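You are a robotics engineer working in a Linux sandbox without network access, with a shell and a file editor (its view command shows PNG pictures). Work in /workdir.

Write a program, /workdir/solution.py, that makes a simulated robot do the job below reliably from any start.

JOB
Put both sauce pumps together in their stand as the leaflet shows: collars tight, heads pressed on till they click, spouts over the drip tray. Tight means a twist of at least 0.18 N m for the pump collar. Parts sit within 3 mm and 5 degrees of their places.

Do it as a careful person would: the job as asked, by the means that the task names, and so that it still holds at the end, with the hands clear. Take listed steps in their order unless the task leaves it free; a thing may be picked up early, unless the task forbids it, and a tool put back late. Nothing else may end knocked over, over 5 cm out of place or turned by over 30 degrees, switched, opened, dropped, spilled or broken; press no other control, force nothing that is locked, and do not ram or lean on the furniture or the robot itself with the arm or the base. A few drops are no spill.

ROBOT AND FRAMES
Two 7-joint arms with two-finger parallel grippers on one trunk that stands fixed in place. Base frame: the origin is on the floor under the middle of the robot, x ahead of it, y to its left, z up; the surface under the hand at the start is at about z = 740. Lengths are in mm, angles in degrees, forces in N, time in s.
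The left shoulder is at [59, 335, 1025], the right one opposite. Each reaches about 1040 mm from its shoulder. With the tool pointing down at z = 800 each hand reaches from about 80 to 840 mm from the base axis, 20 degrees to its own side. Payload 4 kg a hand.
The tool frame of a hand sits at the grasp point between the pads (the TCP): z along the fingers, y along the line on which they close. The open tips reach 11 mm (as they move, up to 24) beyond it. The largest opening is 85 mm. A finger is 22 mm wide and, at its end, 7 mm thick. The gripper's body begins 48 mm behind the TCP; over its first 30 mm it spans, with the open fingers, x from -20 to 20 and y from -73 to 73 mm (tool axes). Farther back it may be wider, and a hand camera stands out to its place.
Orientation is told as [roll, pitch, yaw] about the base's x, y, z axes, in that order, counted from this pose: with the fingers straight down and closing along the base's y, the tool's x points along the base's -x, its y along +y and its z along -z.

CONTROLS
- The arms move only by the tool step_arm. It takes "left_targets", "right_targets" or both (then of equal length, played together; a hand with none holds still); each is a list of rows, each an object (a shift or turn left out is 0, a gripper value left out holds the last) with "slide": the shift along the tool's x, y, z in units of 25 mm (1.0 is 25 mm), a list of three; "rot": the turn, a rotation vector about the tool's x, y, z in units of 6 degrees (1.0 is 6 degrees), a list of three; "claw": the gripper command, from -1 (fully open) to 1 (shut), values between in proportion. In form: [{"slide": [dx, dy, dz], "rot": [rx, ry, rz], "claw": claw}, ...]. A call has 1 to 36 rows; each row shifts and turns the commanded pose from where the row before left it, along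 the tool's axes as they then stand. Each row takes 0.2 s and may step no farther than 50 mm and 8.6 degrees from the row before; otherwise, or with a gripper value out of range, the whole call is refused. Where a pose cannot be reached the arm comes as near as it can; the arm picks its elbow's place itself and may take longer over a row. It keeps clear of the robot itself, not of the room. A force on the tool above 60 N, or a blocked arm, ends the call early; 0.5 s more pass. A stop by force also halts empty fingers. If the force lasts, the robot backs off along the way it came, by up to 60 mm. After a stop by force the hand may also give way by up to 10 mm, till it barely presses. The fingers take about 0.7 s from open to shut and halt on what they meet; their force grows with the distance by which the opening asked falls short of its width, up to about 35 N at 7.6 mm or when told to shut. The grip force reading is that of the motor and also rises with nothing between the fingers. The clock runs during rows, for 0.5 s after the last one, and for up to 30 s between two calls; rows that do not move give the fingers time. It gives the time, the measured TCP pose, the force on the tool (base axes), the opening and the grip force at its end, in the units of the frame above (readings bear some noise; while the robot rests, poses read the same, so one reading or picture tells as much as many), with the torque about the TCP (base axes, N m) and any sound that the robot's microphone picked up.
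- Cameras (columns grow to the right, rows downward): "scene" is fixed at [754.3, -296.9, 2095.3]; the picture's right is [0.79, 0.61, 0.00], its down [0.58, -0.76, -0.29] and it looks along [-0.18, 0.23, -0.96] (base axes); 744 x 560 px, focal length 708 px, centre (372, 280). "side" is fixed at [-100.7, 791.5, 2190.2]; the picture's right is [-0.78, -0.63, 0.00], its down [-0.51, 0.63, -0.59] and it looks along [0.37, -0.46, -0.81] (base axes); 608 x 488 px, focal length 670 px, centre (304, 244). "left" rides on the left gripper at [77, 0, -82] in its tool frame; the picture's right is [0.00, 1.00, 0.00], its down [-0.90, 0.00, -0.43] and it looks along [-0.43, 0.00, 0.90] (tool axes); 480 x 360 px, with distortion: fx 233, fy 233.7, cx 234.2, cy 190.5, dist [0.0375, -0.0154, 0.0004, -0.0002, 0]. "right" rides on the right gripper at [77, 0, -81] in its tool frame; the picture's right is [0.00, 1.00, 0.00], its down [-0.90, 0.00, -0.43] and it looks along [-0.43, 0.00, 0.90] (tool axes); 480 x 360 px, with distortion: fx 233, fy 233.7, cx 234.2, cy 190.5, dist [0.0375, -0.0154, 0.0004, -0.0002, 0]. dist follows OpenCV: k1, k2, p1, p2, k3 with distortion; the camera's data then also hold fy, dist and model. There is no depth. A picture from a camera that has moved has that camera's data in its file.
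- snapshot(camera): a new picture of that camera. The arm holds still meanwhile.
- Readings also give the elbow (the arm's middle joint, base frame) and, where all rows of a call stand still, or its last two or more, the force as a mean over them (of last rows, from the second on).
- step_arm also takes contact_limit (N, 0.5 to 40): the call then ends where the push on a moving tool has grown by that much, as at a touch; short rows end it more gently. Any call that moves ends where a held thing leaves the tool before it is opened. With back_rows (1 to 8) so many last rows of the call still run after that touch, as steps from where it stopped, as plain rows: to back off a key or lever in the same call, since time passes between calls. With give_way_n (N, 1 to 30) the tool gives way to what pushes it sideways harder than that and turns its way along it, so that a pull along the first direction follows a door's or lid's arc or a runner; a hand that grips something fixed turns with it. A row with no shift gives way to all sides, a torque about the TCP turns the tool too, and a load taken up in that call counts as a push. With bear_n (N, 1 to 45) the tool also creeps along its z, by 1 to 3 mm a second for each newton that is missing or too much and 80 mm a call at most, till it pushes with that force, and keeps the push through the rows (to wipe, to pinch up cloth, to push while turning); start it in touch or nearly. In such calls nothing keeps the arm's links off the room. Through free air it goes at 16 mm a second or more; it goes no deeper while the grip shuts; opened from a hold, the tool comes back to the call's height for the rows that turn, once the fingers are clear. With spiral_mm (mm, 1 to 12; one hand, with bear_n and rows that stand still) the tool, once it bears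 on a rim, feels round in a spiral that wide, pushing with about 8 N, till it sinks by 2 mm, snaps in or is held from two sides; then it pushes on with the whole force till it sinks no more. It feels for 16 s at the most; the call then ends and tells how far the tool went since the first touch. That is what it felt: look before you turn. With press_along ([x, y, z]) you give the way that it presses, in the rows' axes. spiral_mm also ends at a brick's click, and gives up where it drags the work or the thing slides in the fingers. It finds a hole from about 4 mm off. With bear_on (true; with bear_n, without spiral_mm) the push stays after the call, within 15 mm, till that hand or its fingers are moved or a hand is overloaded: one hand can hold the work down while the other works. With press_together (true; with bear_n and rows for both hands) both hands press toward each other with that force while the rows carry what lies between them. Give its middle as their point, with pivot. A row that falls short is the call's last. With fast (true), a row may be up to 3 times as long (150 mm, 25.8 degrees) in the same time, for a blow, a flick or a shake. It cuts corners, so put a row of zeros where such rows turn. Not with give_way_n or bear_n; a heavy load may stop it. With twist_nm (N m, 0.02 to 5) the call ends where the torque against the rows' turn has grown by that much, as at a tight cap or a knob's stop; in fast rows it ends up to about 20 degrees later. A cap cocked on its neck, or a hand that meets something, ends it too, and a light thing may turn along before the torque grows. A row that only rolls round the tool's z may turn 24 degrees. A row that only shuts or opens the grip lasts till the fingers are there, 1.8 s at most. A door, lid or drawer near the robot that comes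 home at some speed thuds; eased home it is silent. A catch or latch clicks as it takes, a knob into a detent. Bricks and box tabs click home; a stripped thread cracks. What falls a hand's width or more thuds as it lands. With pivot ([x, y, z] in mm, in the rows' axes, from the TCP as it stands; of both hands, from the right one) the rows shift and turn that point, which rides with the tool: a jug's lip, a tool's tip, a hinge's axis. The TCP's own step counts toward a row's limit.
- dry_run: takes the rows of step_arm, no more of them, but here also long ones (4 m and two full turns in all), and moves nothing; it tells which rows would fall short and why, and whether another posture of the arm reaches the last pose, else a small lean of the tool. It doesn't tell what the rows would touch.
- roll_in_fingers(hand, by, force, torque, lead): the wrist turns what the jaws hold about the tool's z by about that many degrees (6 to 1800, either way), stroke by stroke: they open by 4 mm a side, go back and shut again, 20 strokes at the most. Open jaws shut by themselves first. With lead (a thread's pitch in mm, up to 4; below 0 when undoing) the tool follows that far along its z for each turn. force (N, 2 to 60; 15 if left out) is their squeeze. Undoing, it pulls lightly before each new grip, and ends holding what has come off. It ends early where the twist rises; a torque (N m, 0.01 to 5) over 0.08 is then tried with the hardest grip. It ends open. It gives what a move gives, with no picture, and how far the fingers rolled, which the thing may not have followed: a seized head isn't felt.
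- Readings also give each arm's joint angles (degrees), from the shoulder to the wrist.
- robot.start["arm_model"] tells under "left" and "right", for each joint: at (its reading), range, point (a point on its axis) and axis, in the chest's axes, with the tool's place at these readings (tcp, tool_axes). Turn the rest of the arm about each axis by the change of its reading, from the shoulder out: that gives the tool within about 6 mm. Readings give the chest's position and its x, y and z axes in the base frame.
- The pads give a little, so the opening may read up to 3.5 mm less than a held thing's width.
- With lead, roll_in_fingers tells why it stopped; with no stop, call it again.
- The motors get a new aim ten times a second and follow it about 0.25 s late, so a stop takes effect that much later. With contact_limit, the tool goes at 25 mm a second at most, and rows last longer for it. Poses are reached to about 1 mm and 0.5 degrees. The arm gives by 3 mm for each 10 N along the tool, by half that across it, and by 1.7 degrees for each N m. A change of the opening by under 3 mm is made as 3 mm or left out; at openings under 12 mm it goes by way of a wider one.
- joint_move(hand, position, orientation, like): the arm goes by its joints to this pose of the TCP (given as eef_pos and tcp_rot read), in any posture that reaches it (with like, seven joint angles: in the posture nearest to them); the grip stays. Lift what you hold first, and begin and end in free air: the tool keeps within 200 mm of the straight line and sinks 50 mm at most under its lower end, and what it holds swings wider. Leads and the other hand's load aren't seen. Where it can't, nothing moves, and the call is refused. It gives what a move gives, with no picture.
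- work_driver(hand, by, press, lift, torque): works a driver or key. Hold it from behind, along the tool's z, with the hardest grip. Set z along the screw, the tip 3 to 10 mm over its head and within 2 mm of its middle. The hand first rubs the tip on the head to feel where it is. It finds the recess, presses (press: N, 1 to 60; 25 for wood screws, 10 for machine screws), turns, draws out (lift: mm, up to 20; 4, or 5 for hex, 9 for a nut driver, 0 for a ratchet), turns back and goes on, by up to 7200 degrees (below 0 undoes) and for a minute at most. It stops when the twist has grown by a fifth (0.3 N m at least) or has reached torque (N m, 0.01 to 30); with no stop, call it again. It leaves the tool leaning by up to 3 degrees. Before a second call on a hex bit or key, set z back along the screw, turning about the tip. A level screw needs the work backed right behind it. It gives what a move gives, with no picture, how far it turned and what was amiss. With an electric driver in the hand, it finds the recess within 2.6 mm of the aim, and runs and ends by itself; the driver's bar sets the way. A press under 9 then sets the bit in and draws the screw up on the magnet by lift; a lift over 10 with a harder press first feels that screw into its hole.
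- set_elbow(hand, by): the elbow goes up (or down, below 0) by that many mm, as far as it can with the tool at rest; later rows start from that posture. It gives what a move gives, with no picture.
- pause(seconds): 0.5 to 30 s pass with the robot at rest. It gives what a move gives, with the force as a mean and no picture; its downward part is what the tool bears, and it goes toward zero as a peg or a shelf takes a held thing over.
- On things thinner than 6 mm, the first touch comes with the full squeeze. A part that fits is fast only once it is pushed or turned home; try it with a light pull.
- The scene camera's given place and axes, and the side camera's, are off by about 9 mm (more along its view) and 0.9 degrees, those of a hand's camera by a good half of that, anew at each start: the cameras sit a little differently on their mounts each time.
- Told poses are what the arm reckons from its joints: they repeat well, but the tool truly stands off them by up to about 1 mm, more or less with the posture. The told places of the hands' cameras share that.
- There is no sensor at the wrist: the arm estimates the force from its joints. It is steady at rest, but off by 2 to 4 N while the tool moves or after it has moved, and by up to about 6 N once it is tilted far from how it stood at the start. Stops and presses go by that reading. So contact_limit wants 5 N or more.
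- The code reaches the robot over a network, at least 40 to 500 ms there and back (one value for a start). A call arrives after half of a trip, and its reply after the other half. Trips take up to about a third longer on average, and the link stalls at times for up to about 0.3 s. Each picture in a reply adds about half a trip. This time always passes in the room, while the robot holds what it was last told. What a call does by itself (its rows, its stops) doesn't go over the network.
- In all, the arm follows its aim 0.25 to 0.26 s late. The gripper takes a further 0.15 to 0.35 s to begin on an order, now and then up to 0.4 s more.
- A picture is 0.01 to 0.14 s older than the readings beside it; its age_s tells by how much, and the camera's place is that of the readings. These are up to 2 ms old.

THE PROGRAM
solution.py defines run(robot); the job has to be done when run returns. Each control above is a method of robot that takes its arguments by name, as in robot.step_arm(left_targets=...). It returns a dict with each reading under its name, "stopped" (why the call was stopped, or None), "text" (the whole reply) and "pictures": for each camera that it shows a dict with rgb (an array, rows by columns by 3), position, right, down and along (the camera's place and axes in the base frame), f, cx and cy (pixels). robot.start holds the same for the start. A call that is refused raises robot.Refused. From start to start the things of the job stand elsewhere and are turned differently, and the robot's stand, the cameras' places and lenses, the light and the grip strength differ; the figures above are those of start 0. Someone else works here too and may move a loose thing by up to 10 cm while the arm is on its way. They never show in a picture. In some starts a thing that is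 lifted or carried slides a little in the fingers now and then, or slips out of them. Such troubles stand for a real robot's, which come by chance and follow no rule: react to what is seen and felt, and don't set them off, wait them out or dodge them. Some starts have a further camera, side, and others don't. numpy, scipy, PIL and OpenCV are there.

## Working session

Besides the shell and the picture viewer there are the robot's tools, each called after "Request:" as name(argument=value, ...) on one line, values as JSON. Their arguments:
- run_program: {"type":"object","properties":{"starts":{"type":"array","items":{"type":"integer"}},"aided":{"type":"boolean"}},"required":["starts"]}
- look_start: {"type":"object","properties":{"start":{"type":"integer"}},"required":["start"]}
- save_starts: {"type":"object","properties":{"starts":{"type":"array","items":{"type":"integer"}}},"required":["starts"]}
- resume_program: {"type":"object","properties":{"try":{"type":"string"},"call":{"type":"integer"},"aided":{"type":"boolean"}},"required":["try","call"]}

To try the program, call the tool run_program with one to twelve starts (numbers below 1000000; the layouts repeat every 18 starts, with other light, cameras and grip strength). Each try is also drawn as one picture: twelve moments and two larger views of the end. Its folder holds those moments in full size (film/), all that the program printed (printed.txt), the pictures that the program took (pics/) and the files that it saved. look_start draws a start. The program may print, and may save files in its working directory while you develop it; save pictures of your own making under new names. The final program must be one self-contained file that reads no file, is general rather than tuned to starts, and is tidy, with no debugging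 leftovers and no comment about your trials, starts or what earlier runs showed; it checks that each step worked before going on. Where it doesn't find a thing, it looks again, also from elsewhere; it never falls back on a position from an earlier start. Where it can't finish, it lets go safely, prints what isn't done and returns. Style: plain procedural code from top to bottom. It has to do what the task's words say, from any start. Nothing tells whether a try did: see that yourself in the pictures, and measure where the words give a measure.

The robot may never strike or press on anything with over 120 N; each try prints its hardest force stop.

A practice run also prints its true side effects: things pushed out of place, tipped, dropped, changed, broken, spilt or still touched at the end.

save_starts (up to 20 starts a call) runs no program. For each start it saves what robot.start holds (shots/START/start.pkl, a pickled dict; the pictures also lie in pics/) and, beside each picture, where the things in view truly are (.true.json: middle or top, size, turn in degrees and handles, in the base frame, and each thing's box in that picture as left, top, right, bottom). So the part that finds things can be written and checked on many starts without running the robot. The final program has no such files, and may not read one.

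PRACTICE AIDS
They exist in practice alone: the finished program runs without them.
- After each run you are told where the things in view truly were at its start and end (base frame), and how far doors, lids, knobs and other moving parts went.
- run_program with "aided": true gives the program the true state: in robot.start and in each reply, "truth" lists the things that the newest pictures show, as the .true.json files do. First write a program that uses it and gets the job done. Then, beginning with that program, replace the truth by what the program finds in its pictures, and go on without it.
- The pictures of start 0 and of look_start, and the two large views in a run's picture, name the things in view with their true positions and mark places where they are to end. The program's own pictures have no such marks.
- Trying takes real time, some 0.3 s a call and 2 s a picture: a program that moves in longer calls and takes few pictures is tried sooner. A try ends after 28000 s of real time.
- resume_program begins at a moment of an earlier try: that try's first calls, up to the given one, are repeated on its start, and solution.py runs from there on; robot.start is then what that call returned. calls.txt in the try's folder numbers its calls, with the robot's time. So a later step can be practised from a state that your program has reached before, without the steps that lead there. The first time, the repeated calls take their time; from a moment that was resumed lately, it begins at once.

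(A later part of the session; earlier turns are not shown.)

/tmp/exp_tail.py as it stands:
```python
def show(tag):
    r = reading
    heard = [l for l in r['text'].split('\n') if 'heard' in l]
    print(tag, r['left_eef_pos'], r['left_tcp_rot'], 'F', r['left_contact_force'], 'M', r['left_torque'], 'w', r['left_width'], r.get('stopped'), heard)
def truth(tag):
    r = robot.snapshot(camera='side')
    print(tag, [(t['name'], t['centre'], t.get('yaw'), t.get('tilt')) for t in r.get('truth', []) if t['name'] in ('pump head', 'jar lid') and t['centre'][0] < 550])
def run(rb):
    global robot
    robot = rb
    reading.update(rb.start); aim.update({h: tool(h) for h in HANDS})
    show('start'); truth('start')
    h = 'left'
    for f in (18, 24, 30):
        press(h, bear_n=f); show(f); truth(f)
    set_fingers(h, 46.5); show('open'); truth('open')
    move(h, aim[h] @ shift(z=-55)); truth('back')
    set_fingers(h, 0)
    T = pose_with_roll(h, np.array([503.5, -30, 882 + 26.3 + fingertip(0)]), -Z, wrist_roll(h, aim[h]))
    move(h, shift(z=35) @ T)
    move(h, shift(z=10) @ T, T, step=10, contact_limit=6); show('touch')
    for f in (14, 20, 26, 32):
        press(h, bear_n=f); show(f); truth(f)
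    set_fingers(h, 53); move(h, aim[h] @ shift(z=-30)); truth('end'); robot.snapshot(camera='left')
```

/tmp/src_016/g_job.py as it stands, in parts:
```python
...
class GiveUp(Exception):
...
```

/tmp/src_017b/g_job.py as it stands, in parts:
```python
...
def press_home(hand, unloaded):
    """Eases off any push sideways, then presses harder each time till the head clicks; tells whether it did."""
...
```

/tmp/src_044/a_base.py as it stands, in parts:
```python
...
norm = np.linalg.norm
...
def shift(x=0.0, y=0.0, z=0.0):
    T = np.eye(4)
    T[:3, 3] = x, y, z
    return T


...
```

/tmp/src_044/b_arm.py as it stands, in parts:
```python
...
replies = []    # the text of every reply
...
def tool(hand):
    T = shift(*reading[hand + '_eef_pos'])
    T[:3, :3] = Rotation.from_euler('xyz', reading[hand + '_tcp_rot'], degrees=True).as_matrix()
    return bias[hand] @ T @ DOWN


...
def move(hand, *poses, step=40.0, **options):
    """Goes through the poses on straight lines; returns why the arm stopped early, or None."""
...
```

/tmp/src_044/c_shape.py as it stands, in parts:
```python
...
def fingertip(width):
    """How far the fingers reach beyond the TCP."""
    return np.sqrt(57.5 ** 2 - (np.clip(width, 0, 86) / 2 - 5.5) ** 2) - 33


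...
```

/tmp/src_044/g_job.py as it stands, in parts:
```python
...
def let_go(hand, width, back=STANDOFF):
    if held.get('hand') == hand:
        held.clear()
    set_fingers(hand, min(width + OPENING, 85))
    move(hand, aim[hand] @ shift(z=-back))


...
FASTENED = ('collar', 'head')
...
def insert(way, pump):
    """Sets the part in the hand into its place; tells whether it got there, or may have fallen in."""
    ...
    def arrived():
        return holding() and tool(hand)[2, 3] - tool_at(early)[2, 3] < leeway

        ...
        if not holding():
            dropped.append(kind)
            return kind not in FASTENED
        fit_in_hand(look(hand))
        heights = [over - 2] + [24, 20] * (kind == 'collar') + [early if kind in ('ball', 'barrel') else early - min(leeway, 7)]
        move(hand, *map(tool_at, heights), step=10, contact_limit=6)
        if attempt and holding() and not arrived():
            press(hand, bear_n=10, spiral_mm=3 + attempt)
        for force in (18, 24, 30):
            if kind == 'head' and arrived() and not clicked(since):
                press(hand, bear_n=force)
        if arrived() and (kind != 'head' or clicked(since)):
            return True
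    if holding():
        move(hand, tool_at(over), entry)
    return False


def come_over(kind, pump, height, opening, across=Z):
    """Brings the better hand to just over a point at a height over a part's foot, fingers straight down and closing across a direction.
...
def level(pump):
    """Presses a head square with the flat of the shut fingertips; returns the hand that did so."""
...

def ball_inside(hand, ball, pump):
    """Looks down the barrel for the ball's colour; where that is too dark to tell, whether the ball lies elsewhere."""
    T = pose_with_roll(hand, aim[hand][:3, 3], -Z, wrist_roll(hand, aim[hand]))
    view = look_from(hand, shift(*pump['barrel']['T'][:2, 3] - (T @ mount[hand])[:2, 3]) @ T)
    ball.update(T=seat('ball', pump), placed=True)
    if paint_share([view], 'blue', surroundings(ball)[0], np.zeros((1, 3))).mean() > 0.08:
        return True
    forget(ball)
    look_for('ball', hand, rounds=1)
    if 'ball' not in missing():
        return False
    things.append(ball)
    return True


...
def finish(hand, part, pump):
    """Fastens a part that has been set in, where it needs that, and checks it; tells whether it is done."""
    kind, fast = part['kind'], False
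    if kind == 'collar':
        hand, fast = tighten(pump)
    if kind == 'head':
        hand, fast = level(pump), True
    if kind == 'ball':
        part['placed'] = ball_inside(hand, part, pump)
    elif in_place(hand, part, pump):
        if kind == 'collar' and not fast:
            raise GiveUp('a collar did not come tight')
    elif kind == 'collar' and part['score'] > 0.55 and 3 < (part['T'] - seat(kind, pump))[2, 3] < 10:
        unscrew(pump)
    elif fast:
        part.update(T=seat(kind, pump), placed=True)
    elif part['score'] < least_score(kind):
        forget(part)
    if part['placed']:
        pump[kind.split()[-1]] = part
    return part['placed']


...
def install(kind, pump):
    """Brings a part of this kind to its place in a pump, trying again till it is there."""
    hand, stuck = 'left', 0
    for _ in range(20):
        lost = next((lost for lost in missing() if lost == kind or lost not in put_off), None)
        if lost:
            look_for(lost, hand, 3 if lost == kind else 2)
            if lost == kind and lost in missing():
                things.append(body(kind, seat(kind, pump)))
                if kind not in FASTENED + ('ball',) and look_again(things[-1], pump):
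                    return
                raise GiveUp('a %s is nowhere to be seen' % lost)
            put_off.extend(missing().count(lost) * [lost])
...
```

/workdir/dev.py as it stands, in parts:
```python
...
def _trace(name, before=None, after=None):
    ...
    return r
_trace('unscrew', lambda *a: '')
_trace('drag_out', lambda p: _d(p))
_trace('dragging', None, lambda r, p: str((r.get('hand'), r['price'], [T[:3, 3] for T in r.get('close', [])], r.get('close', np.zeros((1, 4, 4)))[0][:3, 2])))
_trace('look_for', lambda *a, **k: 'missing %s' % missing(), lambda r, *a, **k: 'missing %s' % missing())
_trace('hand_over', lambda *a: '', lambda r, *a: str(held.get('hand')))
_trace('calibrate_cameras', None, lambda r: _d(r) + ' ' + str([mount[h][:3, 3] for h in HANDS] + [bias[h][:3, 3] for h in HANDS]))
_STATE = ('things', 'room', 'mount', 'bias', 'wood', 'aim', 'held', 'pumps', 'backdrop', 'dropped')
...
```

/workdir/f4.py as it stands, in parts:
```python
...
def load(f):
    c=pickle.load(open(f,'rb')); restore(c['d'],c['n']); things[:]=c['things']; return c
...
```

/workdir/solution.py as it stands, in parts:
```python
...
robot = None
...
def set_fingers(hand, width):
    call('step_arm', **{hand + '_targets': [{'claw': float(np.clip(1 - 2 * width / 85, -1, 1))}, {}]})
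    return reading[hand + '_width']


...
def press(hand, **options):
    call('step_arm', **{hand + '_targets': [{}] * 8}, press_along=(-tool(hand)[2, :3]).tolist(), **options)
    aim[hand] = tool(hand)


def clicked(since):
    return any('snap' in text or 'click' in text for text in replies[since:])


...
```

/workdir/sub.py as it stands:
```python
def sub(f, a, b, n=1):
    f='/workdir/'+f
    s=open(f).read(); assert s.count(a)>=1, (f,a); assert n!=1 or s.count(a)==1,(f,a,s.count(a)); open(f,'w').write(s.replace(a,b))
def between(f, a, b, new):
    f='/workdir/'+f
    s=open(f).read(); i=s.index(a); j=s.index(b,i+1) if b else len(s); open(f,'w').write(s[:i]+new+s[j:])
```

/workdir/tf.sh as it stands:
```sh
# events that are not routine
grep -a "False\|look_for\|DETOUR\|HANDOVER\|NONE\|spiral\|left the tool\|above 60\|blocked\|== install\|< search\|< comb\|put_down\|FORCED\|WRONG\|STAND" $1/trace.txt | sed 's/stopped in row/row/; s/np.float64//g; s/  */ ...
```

```bash
cd /workdir && grep "24 30" /tmp/heads.txt; for d in $(grep "24 30" /tmp/heads.txt | cut -d' ' -f1); do echo "== $d"; n=$(grep -an "bear_n': 30" runs/$d/trace.txt | head -1 | cut -d: -f1); sed -n "$((n-7)),$((n+9))p" runs/$d/trace.txt | cut -c1-250 | sed 's/stopped in row//; s/the force on the tool changed by as much as was asked[^[]*//'; done
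```

```text
023_start114 18* 18* 18 24 30
025_start214 18 24 30 18* 14 10s 18* 14
028_start229 10s 18 24 30 10s 18* 14 18* 14
032_start261 18 24 30* 14 18* 14
== 023_start114
 374 p12   729.8 < insert True w 33.1 53.6 
 376 p12   730.8 ! step_arm left {'bear_n': 18} None ['heard: snap'] [545.7, -67.4, 918.4] F [-2.9, 2.1, 14.1] w 33.1
 377 p13   733.0 HEAD gripped [([508.0, -62.0, 896.0], 2, -95.0)]
 380 p14   736.0 HEAD released [([508.0, -62.0, 896.0], 2, -95.0)]
 383 p14   739.2 ! step_arm left {'contact_limit': 6}  6 (left hand): [] [543.4, -62.1, 933.0] F [-0.5, 1.1, 2.1] w 0.0
 384 p14   741.6 ! step_arm left {'bear_n': 18} None [] [543.9, -62.3, 932.8] F [-3.7, 4.4, 17.5] w 0.0
 385 p14   743.7 ! step_arm left {'bear_n': 24} None [] [544.2, -62.4, 932.7] F [-3.6, 5.2, 23.5] w 0.0
 386 p14   745.9 ! step_arm left {'bear_n': 30} None [] [544.4, -62.5, 932.6] F [-4.8, 6.4, 30.3] w 0.0
 389 p15   751.3 HEAD pressed [([509.0, -62.0, 895.0], 1, -95.0)]
 389 p15   751.3 > in_place 
 390 p16   751.3   < refit True head [508.3 -62.4 894.5] yaw -94 tilt 0.0 sc 0.79 | err [-0.7 -0.4 -0.5] tyaw -95.0 ttilt 1 
 390 p16   751.3 < in_place True w 53.6 53.6 
 390 p16   751.3 == install tray
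 392 p16   755.7 < make_plan right price 14.7 tilt 45 w 41  at [ 311.7 -216.3  758.4] 
 392 p16   755.7 > pick 
 395 p17   760.7   < refit True tray [ 312.7 -217.   759.5] yaw 71 tilt 0.0 sc 1.08 | err [-0.3 -0.   0.5] tyaw 71.0 ttilt 0 
 397 p18   762.5   < refit True tray [ 312.7 -217.6  759.5] yaw 71 tilt 0.0 sc 0.98 | err [-0.3 -0.6  0.5] tyaw 71.0 ttilt 0 
== 025_start214
 535 p165 1283.5 > insert 
 537 p166 1288.2   in hand moved(tool) [-2.4  0.4  2.6] [-0.3 -0.6 -1.2] w 33.2 head [476.  -44.4 920.7] yaw -91 tilt 0.5 sc 0.60 | err [-1.  -1.4 -2.3] tyaw -92.0 ttilt 0
 537 p166 1288.2   < refit True plunger [541.  -14.8 841.2] yaw -92 tilt 0.0 sc 0.45 | err [ 0.   0.2 -0.8] tyaw -172.0 ttilt 0 
 540 p167 1291.8   in hand moved(tool) [0.2 0.3 0.1] [ 0.   1.  -0.3] w 33.2 head [505.9 -14.8 912.8] yaw -92 tilt 1.0 sc 0.61 | err [-1.1 -1.8 -3.2] tyaw -93.0 ttilt 0
 541 p167 1291.8   ! step_arm right {'contact_limit': 6}  4 (right hand): [] [542.6, -14.5, 924.6] F [-2.9, 1.4, 2.1] w 33.2
 542 p167 1294.7   ! step_arm right {'bear_n': 18} None [] [543.7, -13.7, 922.4] F [-6.5, 0.0, 17.5] w 33.2
 543 p167 1297.2   ! step_arm right {'bear_n': 24} None [] [544.2, -13.3, 922.0] F [-7.1, 0.1, 22.8] w 33.2
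 544 p167 1299.7   ! step_arm right {'bear_n': 30} None [] [544.9, -12.7, 920.4] F [-5.9, -1.1, 29.3] w 33.2
 546 p168 1303.6   in hand moved(tool) [-0.3 -0.  -3.1] [-0.1 -3.3 -0.6] w 33.2 head [504.2 -15.2 899. ] yaw -92 tilt 4.1 sc 0.57 | err [-0.8 -1.2 -2. ] tyaw -93.0 ttilt 5
 548 p168 1306.5   ! step_arm right {'bear_n': 18} None ['heard: snap'] [540.8, -14.9, 917.3] F [-4.4, 0.1, 15.7] w 33.2
 548 p168 1309.1 < insert True w 85.3 33.2 
 554 p168 1319.8 ! step_arm right {'bear_n': 14} None [] [541.6, -14.8, 933.5] F [-2.8, -0.7, 14.2] w 0.0
 556 p168 1326.5 > in_place 
 557 p169 1326.5   < refit True head [504.9 -12.9 894.5] yaw -93 tilt 0.0 sc 0.65 | err [-0.1  0.1 -0.5] tyaw -94.0 ttilt 0 
 557 p169 1326.5 < in_place True w 85.3 52.9 
 557 p169 1326.5 == install head
 558 p169 1326.5 < make_plan right price 10.6 tilt 70 w 8 HANDOVER at [470.9 120.  764.1] cpu 2
== 028_start229
 454 p119 1022.7   in hand moved(tool) [ 0.1 -0.  -0.2] [-0.1  0.   0.2] w 33.7 head [557.8 -40.3 912.4] yaw -180 tilt 0.1 sc 0.58 | err [-0.2  0.7 -0.6] tyaw -180.0 ttilt 0
 455 p119 1022.7   ! step_arm left {'contact_limit': 6}  3 (left hand): [] [558.4, -70.5, 926.9] F [-0.6, -0.8, -0.7] w 33.7
 457 p120 1026.1   in hand moved(tool) [ 0.1 -0.1 -0.7] [-0.1  1.5  0.1] w 33.7 head [557.4 -39.7 914.4] yaw -180 tilt 1.6 sc 0.53 | err [ 0.4  0.3 -0.6] tyaw -179.0 ttilt 3
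 458 p120 1026.1   ! step_arm left {'contact_limit': 6}  3 (left hand): [] [558.3, -69.9, 926.9] F [0.1, -2.8, -0.7] w 33.7
 459 p120 1028.3   ! step_arm left {'bear_n': 10, 'spiral_mm': 4} None [] [556.9, -72.2, 921.2] F [0.3, 0.3, 7.0] w 33.7
 460 p120 1045.9   ! step_arm left {'bear_n': 18} None [] [558.0, -72.0, 920.3] F [0.8, 2.8, 17.1] w 33.7
 461 p120 1048.3   ! step_arm left {'bear_n': 24} None [] [559.0, -72.4, 919.4] F [-1.7, 3.4, 24.7] w 33.7
 462 p120 1050.7   ! step_arm left {'bear_n': 30} None [] [559.1, -73.9, 911.2] F [0.1, 3.3, 24.3] w 33.7
 464 p121 1054.2   in hand moved(tool) [-4.3 -0.3 -7.7] [ 0.7  0.9 -1.1] w 33.7 head [553.8 -40.1 901.1] yaw -179 tilt 2.6 sc 0.43 | err [-0.2 -1.1 -1.9] tyaw -179.0 ttilt 4
 465 p121 1054.2   ! step_arm left {'contact_limit': 6}  5 (left hand): [] [560.0, -69.2, 917.0] F [-0.6, -2.4, -0.7] w 33.7
 466 p121 1056.7   ! step_arm left {'bear_n': 10, 'spiral_mm': 5} None [] [566.2, -68.3, 913.1] F [-4.0, 1.1, 9.8] w 33.7
 467 p121 1074.3   ! step_arm left {'bear_n': 18} None ['heard: snap'] [565.8, -69.4, 908.1] F [-2.4, 0.1, 16.9] w 33.7
 467 p121 1076.6 < insert True w 33.7 85.2 
 473 p122 1090.4 < refit True stand [511.2 -37.8 762.5] yaw -180 tilt 0.0 sc 0.84 | err [0.2 0.2 0.5] tyaw -180.0 ttilt 0 
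 475 p122 1093.3 ! step_arm right {'bear_n': 14} None [] [558.1, -75.6, 932.7] F [-3.4, -0.9, 13.7] w 0.0
 477 p122 1099.5 > in_place 
 478 p123 1099.5   < refit True head [559.2 -38.2 894.5] yaw -180 tilt 0.0 sc 0.73 | err [-0.8 -0.2 -0.5] tyaw 180.0 ttilt 0 
== 032_start261
 439 p126 1037.7   < refit True plunger [584.2  -9.5 841.2] yaw -91 tilt 0.0 sc 0.58 | err [ 0.2 -0.5 -0.8] tyaw -6.0 ttilt 0 
 442 p127 1041.2   in hand moved(tool) [-0.3 -0.   0.3] [ 0.1 -0.1  0.1] w 33.5 head [547.9  -8.9 912.1] yaw -91 tilt 0.4 sc 0.72 | err [-0.1 -0.9 -1.9] tyaw -91.0 ttilt 1
 443 p127 1041.2   ! step_arm right {'contact_limit': 6}  4 (right hand): [] [586.1, -8.5, 926.4] F [0.0, -2.0, -0.5] w 33.5
 445 p128 1045.0   in hand moved(tool) [-0.2 -0.   0.2] [-0.  -0.2 -0. ] w 33.5 head [548.3  -9.  912.4] yaw -91 tilt 0.5 sc 0.71 | err [-0.7  0.  -1.6] tyaw -91.0 ttilt 1
 446 p128 1045.0   ! step_arm right {'contact_limit': 6}  4 (right hand): [] [586.1, -8.8, 926.2] F [0.9, -2.3, -1.3] w 33.5
 447 p128 1047.5   ! step_arm right {'bear_n': 18} None [] [587.6, -8.1, 921.8] F [-3.2, -4.0, 17.3] w 33.5
 448 p128 1049.9   ! step_arm right {'bear_n': 24} None [] [588.3, -7.9, 919.6] F [-3.6, -3.9, 23.1] w 33.5
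 449 p128 1052.4   ! step_arm right {'bear_n': 30} None ['heard: snap'] [589.0, -7.4, 910.1] F [-3.4, -3.7, 25.7] w 33.2
 449 p128 1054.8 < insert True w 55.1 33.2 
 454 p129 1062.0 < refit True stand [545.2 -57.1 762.5] yaw -91 tilt 0.0 sc 0.90 | err [ 0.2 -0.1  0.5] tyaw -91.0 ttilt 0 
 456 p129 1065.2 ! step_arm right {'bear_n': 14} None [] [584.4, -9.1, 932.5] F [-4.0, -3.0, 13.8] w 0.0
 458 p129 1071.6 > in_place 
 459 p130 1071.6   < refit True head [549.5 -10.2 894.5] yaw -88 tilt 0.0 sc 0.79 | err [ 0.5 -0.2 -0.5] tyaw -88.0 ttilt 0 
 459 p130 1071.6 < in_place True w 55.1 53.7 
 459 p130 1071.6 == install head
 461 p130 1076.5 < make_plan left price 3.8 tilt 30 w 34  at [438.9 274.1 764.3] 
 461 p130 1076.5 > pick 
```

```bash
cd /workdir && python3 - <<'EOF'
s=open('/tmp/exp_tail.py').read()
a=s.index("    set_fingers(h, 0)")
s=s[:a]+"    robot.snapshot(camera='left')\n"
s=s.replace("        press(h, bear_n=f); show(f); truth(f)\n","        if not clicked(0): press(h, bear_n=f); show(f); truth(f)\n")
open('/tmp/exp_tail2.py','w').write(s)
EOF
cat src/*.py /tmp/exp_tail2.py > solution.py
```

```text
(no output)
```

Request:
resume_program(try="044_start305", call=421, aided=true)

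```text
start 305: the program ran to its end; ended at 1061 s after 10 calls; force stops 0; side effects: none; picture: runs/047_start305/film.png
truly, at the start (base frame, mm): pump stand middle [558.0, -5.0, 762.0], turned 167.0 degrees; strawberry jar middle [729.0, 289.0, 786.0], turned 62.0 degrees; jar lid middle [674.0, 186.0, 762.0], turned -110.0 degrees; pump barrel middle [425.0, 316.0, 796.0], turned 93.0 degrees; valve ball middle [423.0, 142.0, 757.0], turned -103.0 degrees; pump plunger middle [489.0, 323.0, 801.0], turned 149.0 degrees; chocolate jar middle [661.0, -367.0, 786.0], turned -48.0 degrees; jar lid middle [669.0, -227.0, 762.0], turned -58.0 degrees; pump barrel middle [551.0, -399.0, 786.0], turned -32.0 degrees; valve ball middle [555.0, -199.0, 757.0], turned -24.0 degrees; pump plunger middle [554.0, -239.0, 801.0], turned -91.0 degrees; drip tray middle [381.0, -281.0, 759.0], turned -88.0 degrees; pump collar middle [498.0, 132.0, 761.0], turned 83.0 degrees; pump head middle [386.0, 232.0, 763.0], turned 14.0 degrees; pump collar middle [484.0, -161.0, 763.0], turned -11.0 degrees; pump head middle [478.0, -268.0, 763.0], turned -1.0 degrees
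truly, at the end (base frame, mm): pump stand middle [558.0, -5.0, 762.0], turned 167.0 degrees; strawberry jar middle [598.0, -51.0, 787.0], turned -14.0 degrees; jar lid middle [498.0, -19.0, 838.0], turned 166.0 degrees; pump plunger middle [498.0, -19.0, 848.0], turned 111.0 degrees; chocolate jar middle [503.0, -30.0, 787.0], turned -13.0 degrees; jar lid middle [598.0, -51.0, 832.0], turned -15.0 degrees; pump plunger middle [598.0, -50.0, 842.0], turned -77.0 degrees; drip tray middle [381.0, -281.0, 759.0], turned -88.0 degrees; pump collar middle [598.0, -51.0, 846.0], turned 18.0 degrees; pump head middle [507.0, 16.0, 903.0], turned 167.0 degrees; pump collar middle [498.0, -19.0, 852.0], turned -70.0 degrees; pump head middle [605.0, -14.0, 895.0], turned 168.0 degrees; pump parts board middle [539.0, -239.0, 759.0], turned -91.0 degrees; pump parts board middle [540.0, 245.0, 759.0], turned -90.0 degrees
start [505.5, -23.3, 918.1] [0.4, -14.0, -104.1] F [3.8, 0.6, 6.8] M [-0.5, 0.23, -0.3] w 33.6 None []
start [('jar lid', [498.0, -19.0, 838.0], 166.0, 6), ('pump head', [512.0, 9.0, 911.0], 167.0, 13)]
18 [506.6, -23.5, 917.7] [0.9, -14.2, -103.3] F [3.4, 1.3, 17.2] M [-0.38, 0.4, -0.22] w 33.6 None []
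18 [('jar lid', [499.0, -20.0, 838.0], 167.0, 7), ('pump head', [513.0, 8.0, 910.0], 168.0, 12)]
24 [507.4, -23.9, 912.9] [1.1, -14.4, -103.3] F [1.3, 3.9, 22.8] M [-0.62, 0.18, -0.06] w 33.6 None ['heard: snap']
24 [('jar lid', [499.0, -20.0, 838.0], 167.0, 8), ('pump head', [513.0, 8.0, 906.0], 168.0, 12)]
open [507.6, -24.2, 912.2] [1.2, -14.5, -103.4] F [0.8, 1.2, -1.2] M [-0.21, 0.34, -0.11] w 46.8 None []
open [('jar lid', [499.0, -20.0, 838.0], 167.0, 2), ('pump head', [509.0, 14.0, 904.0], 167.0, 6)]
back [('jar lid', [498.0, -19.0, 838.0], 166.0, 0), ('pump head', [507.0, 16.0, 903.0], 167.0, 3)]
```

```bash
cd /workdir && cat sub.py && grep -ah "bear_n': 14}" runs/03*_start*/trace.txt | sed 's/.*None \[[^]]*\] \[//; s/\].*//' | awk -F, '{print $3}' | sort -n | awk '{a[NR]=$1} END{print NR, a[1],a[2],a[3],a[int(NR/2)],a[NR-2],a[NR-1],a[NR]}'; grep -n "replies\|clicked\|level(" src/*.py | grep -v travel_level; grep -n "def fingertip" -A4 src/*.py
```

```text
def sub(f, a, b, n=1):
    f='/workdir/'+f
    s=open(f).read(); assert s.count(a)>=1, (f,a); assert n!=1 or s.count(a)==1,(f,a,s.count(a)); open(f,'w').write(s.replace(a,b))
def between(f, a, b, new):
    f='/workdir/'+f
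    s=open(f).read(); i=s.index(a); j=s.index(b,i+1) if b else len(s); open(f,'w').write(s[:i]+new+s[j:])
92 931.7 931.9 931.9 932.6 933.2 933.2 933.5
src/b_arm.py:6:replies = []    # the text of every reply
src/b_arm.py:13:    replies.append(reading['text'])
src/g_job.py:407:def clicked(since):
src/g_job.py:408:    return any('snap' in text or 'click' in text for text in replies[since:])
src/g_job.py:415:    over, since = 67 if kind == 'collar' else max(depth + 7, early + 5), len(replies)
src/g_job.py:452:            if kind == 'head' and arrived() and not clicked(since):
src/g_job.py:454:        if arrived() and (kind != 'head' or clicked(since)):
src/g_job.py:510:def level(pump):
src/g_job.py:568:        hand, fast = level(pump), True
src/c_shape.py:129:def fingertip(width):
src/c_shape.py-130-    """How far the fingers reach beyond the TCP."""
src/c_shape.py-131-    return np.sqrt(57.5 ** 2 - (np.clip(width, 0, 86) / 2 - 5.5) ** 2) - 33
src/c_shape.py-132-
src/c_shape.py-133-
```

```bash
cd /workdir && python3 - <<'EOF'
from sub import *
f='src/g_job.py'
sub(f,'''def clicked(since):
    return any('snap' in text or 'click' in text for text in replies[since:])''','''def clicked():
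    return any('snap' in text or 'click' in text for text in replies)''')
sub(f,'''    over, since = 67 if kind == 'collar' else max(depth + 7, early + 5), len(replies)
''','''    over = 67 if kind == 'collar' else max(depth + 7, early + 5)
''')
sub(f,'''        for force in (18, 24, 30):
            if kind == 'head' and arrived() and not clicked(since):
                press(hand, bear_n=force)
        if arrived() and (kind != 'head' or clicked(since)):
            return True
''','''        for force in (18, 24):
            if kind == 'head' and arrived() and not clicked():
                press(hand, bear_n=force)
        if arrived():
            return True
''')
between(f,'def level(pump):','def ball_inside','''def press_home(pump):
    """Presses a head square with the flat of the shut fingertips, and harder while it has not clicked.

    Returns the hand that did so and whether the head was felt to be down.
    """
    hand, T, _ = come_over('head', pump, 26.3 + fingertip(0), 0)
    move(hand, shift(z=10) @ T, T, step=10, contact_limit=6)
    press(hand, bear_n=14)
    for force in (20, 26, 32):
        if not clicked() and tool(hand)[2, 3] > T[2, 3] - 3.5:
            press(hand, bear_n=force)
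    down = abs(tool(hand)[2, 3] - T[2, 3]) < 3.5
    let_go(hand, 40, 30)
    if clicked() and not down:
        raise GiveUp('a pump does not sit down in its jar')
    return hand, down


''')
sub(f,"hand, fast = level(pump), True","hand, fast = press_home(pump)")
sub(f,'''        if kind == 'collar' and not fast:
            raise GiveUp('a collar did not come tight')''','''        if kind in FASTENED and not fast:
            raise GiveUp('a %s did not come tight' % kind)''')
sub(f,'''    hand, stuck = 'left', 0
''','''    hand, stuck = 'left', 0
    replies.clear()
''')
sub('src/b_arm.py',"replies = []    # the text of every reply","replies = []    # the text of every reply since work on the present part began")
EOF
grep -n "level" dev.py | head; ./build.sh; cat build.sh; python3 - <<'EOF'
import pickle,glob,numpy as np,sys
sys.path.insert(0,'/workdir')
# touch height against the planned one, from saved states
import re
out=[]
for d in sorted(glob.glob('/workdir/runs/03[2-9]_start*')):
    st=sorted(glob.glob(d+'/state*.pkl'),key=lambda f:int(re.findall(r'state(\d+)',f)[0]))
    if not st: continue
    s=pickle.load(open(st[-1],'rb'))
    L=pickle.load(open(d+'/log.pkl','rb'))
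    for n,k,r in L:
        if n=='step_arm' and k.get('bear_n')==14:
            h='left' if 'left_targets' in k else 'right'
            z=(s['bias'][h]@np.r_[r[h+'_eef_pos'],1])[2]
            ps=[p['plunger']['T'] for p in s['pumps'] if 'plunger' in p]
            if not ps: continue
            P=min(ps,key=lambda T:np.linalg.norm(T[:2,3]-r[h+'_eef_pos'][:2]))
            out.append(z-(P[2,3]+102-11+26.3+24.24))
print(len(out),np.round(np.percentile(out,[0,5,50,95,100]),1))
EOF
```

```text
cd /workdir && cat src/*.py dev.py > solution.py && python -m py_compile solution.py && python -m pyflakes solution.py 2>/dev/null | head
66 [-0.1  0.2  0.9  1.2  1.4]
```

```bash
cd /workdir
python3 - <<'EOF'
from sub import *
sub('dev.py',"_trace('unscrew', lambda *a: '')","""_trace('unscrew', lambda *a: '')
_trace('press_home', lambda *a: '', lambda r, *a: '%s clicked %s' % (r, clicked()))
_press = press
def press(hand, **o):
    if _os.path.exists('/workdir/weak.on') and held and o.get('bear_n') in (18, 24): o['bear_n'] -= 11
    return _press(hand, **o)""")
EOF
touch weak.on; ./build.sh
cat > chk.py <<'EOF'
# reads run_program's "truly, at the end" from printed.txt is not possible; summarises dev traces instead
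import sys,glob
for d in sorted(glob.glob('runs/%s_start*'%sys.argv[1])):
    T=open(d+'/trace.txt',errors='ignore').read().split('\n')
    ev=[]
    for l in T:
        if 'left the tool' in l: ev.append('slip')
        elif '> look_for' in l: ev.append('look')
        elif '< insert False' in l: ev.append('insF')
        elif '< in_place False' in l: ev.append('inpF')
        elif '< pick False' in l: ev.append('pickF')
        elif 'spiral_mm' in l: ev.append('spiral')
        elif '> hand_over' in l: ev.append('hand')
        elif '> drag_out' in l: ev.append('drag')
        elif 'make_plan NONE' in l: ev.append('noplan')
        elif "bear_n'" in l and 'spiral' not in l: ev.append(l.split("bear_n': ")[1].split('}')[0]+'*'*('snap' in l))
    print(d[5:],' '.join(ev))
EOF
```

```text
(no output)
```

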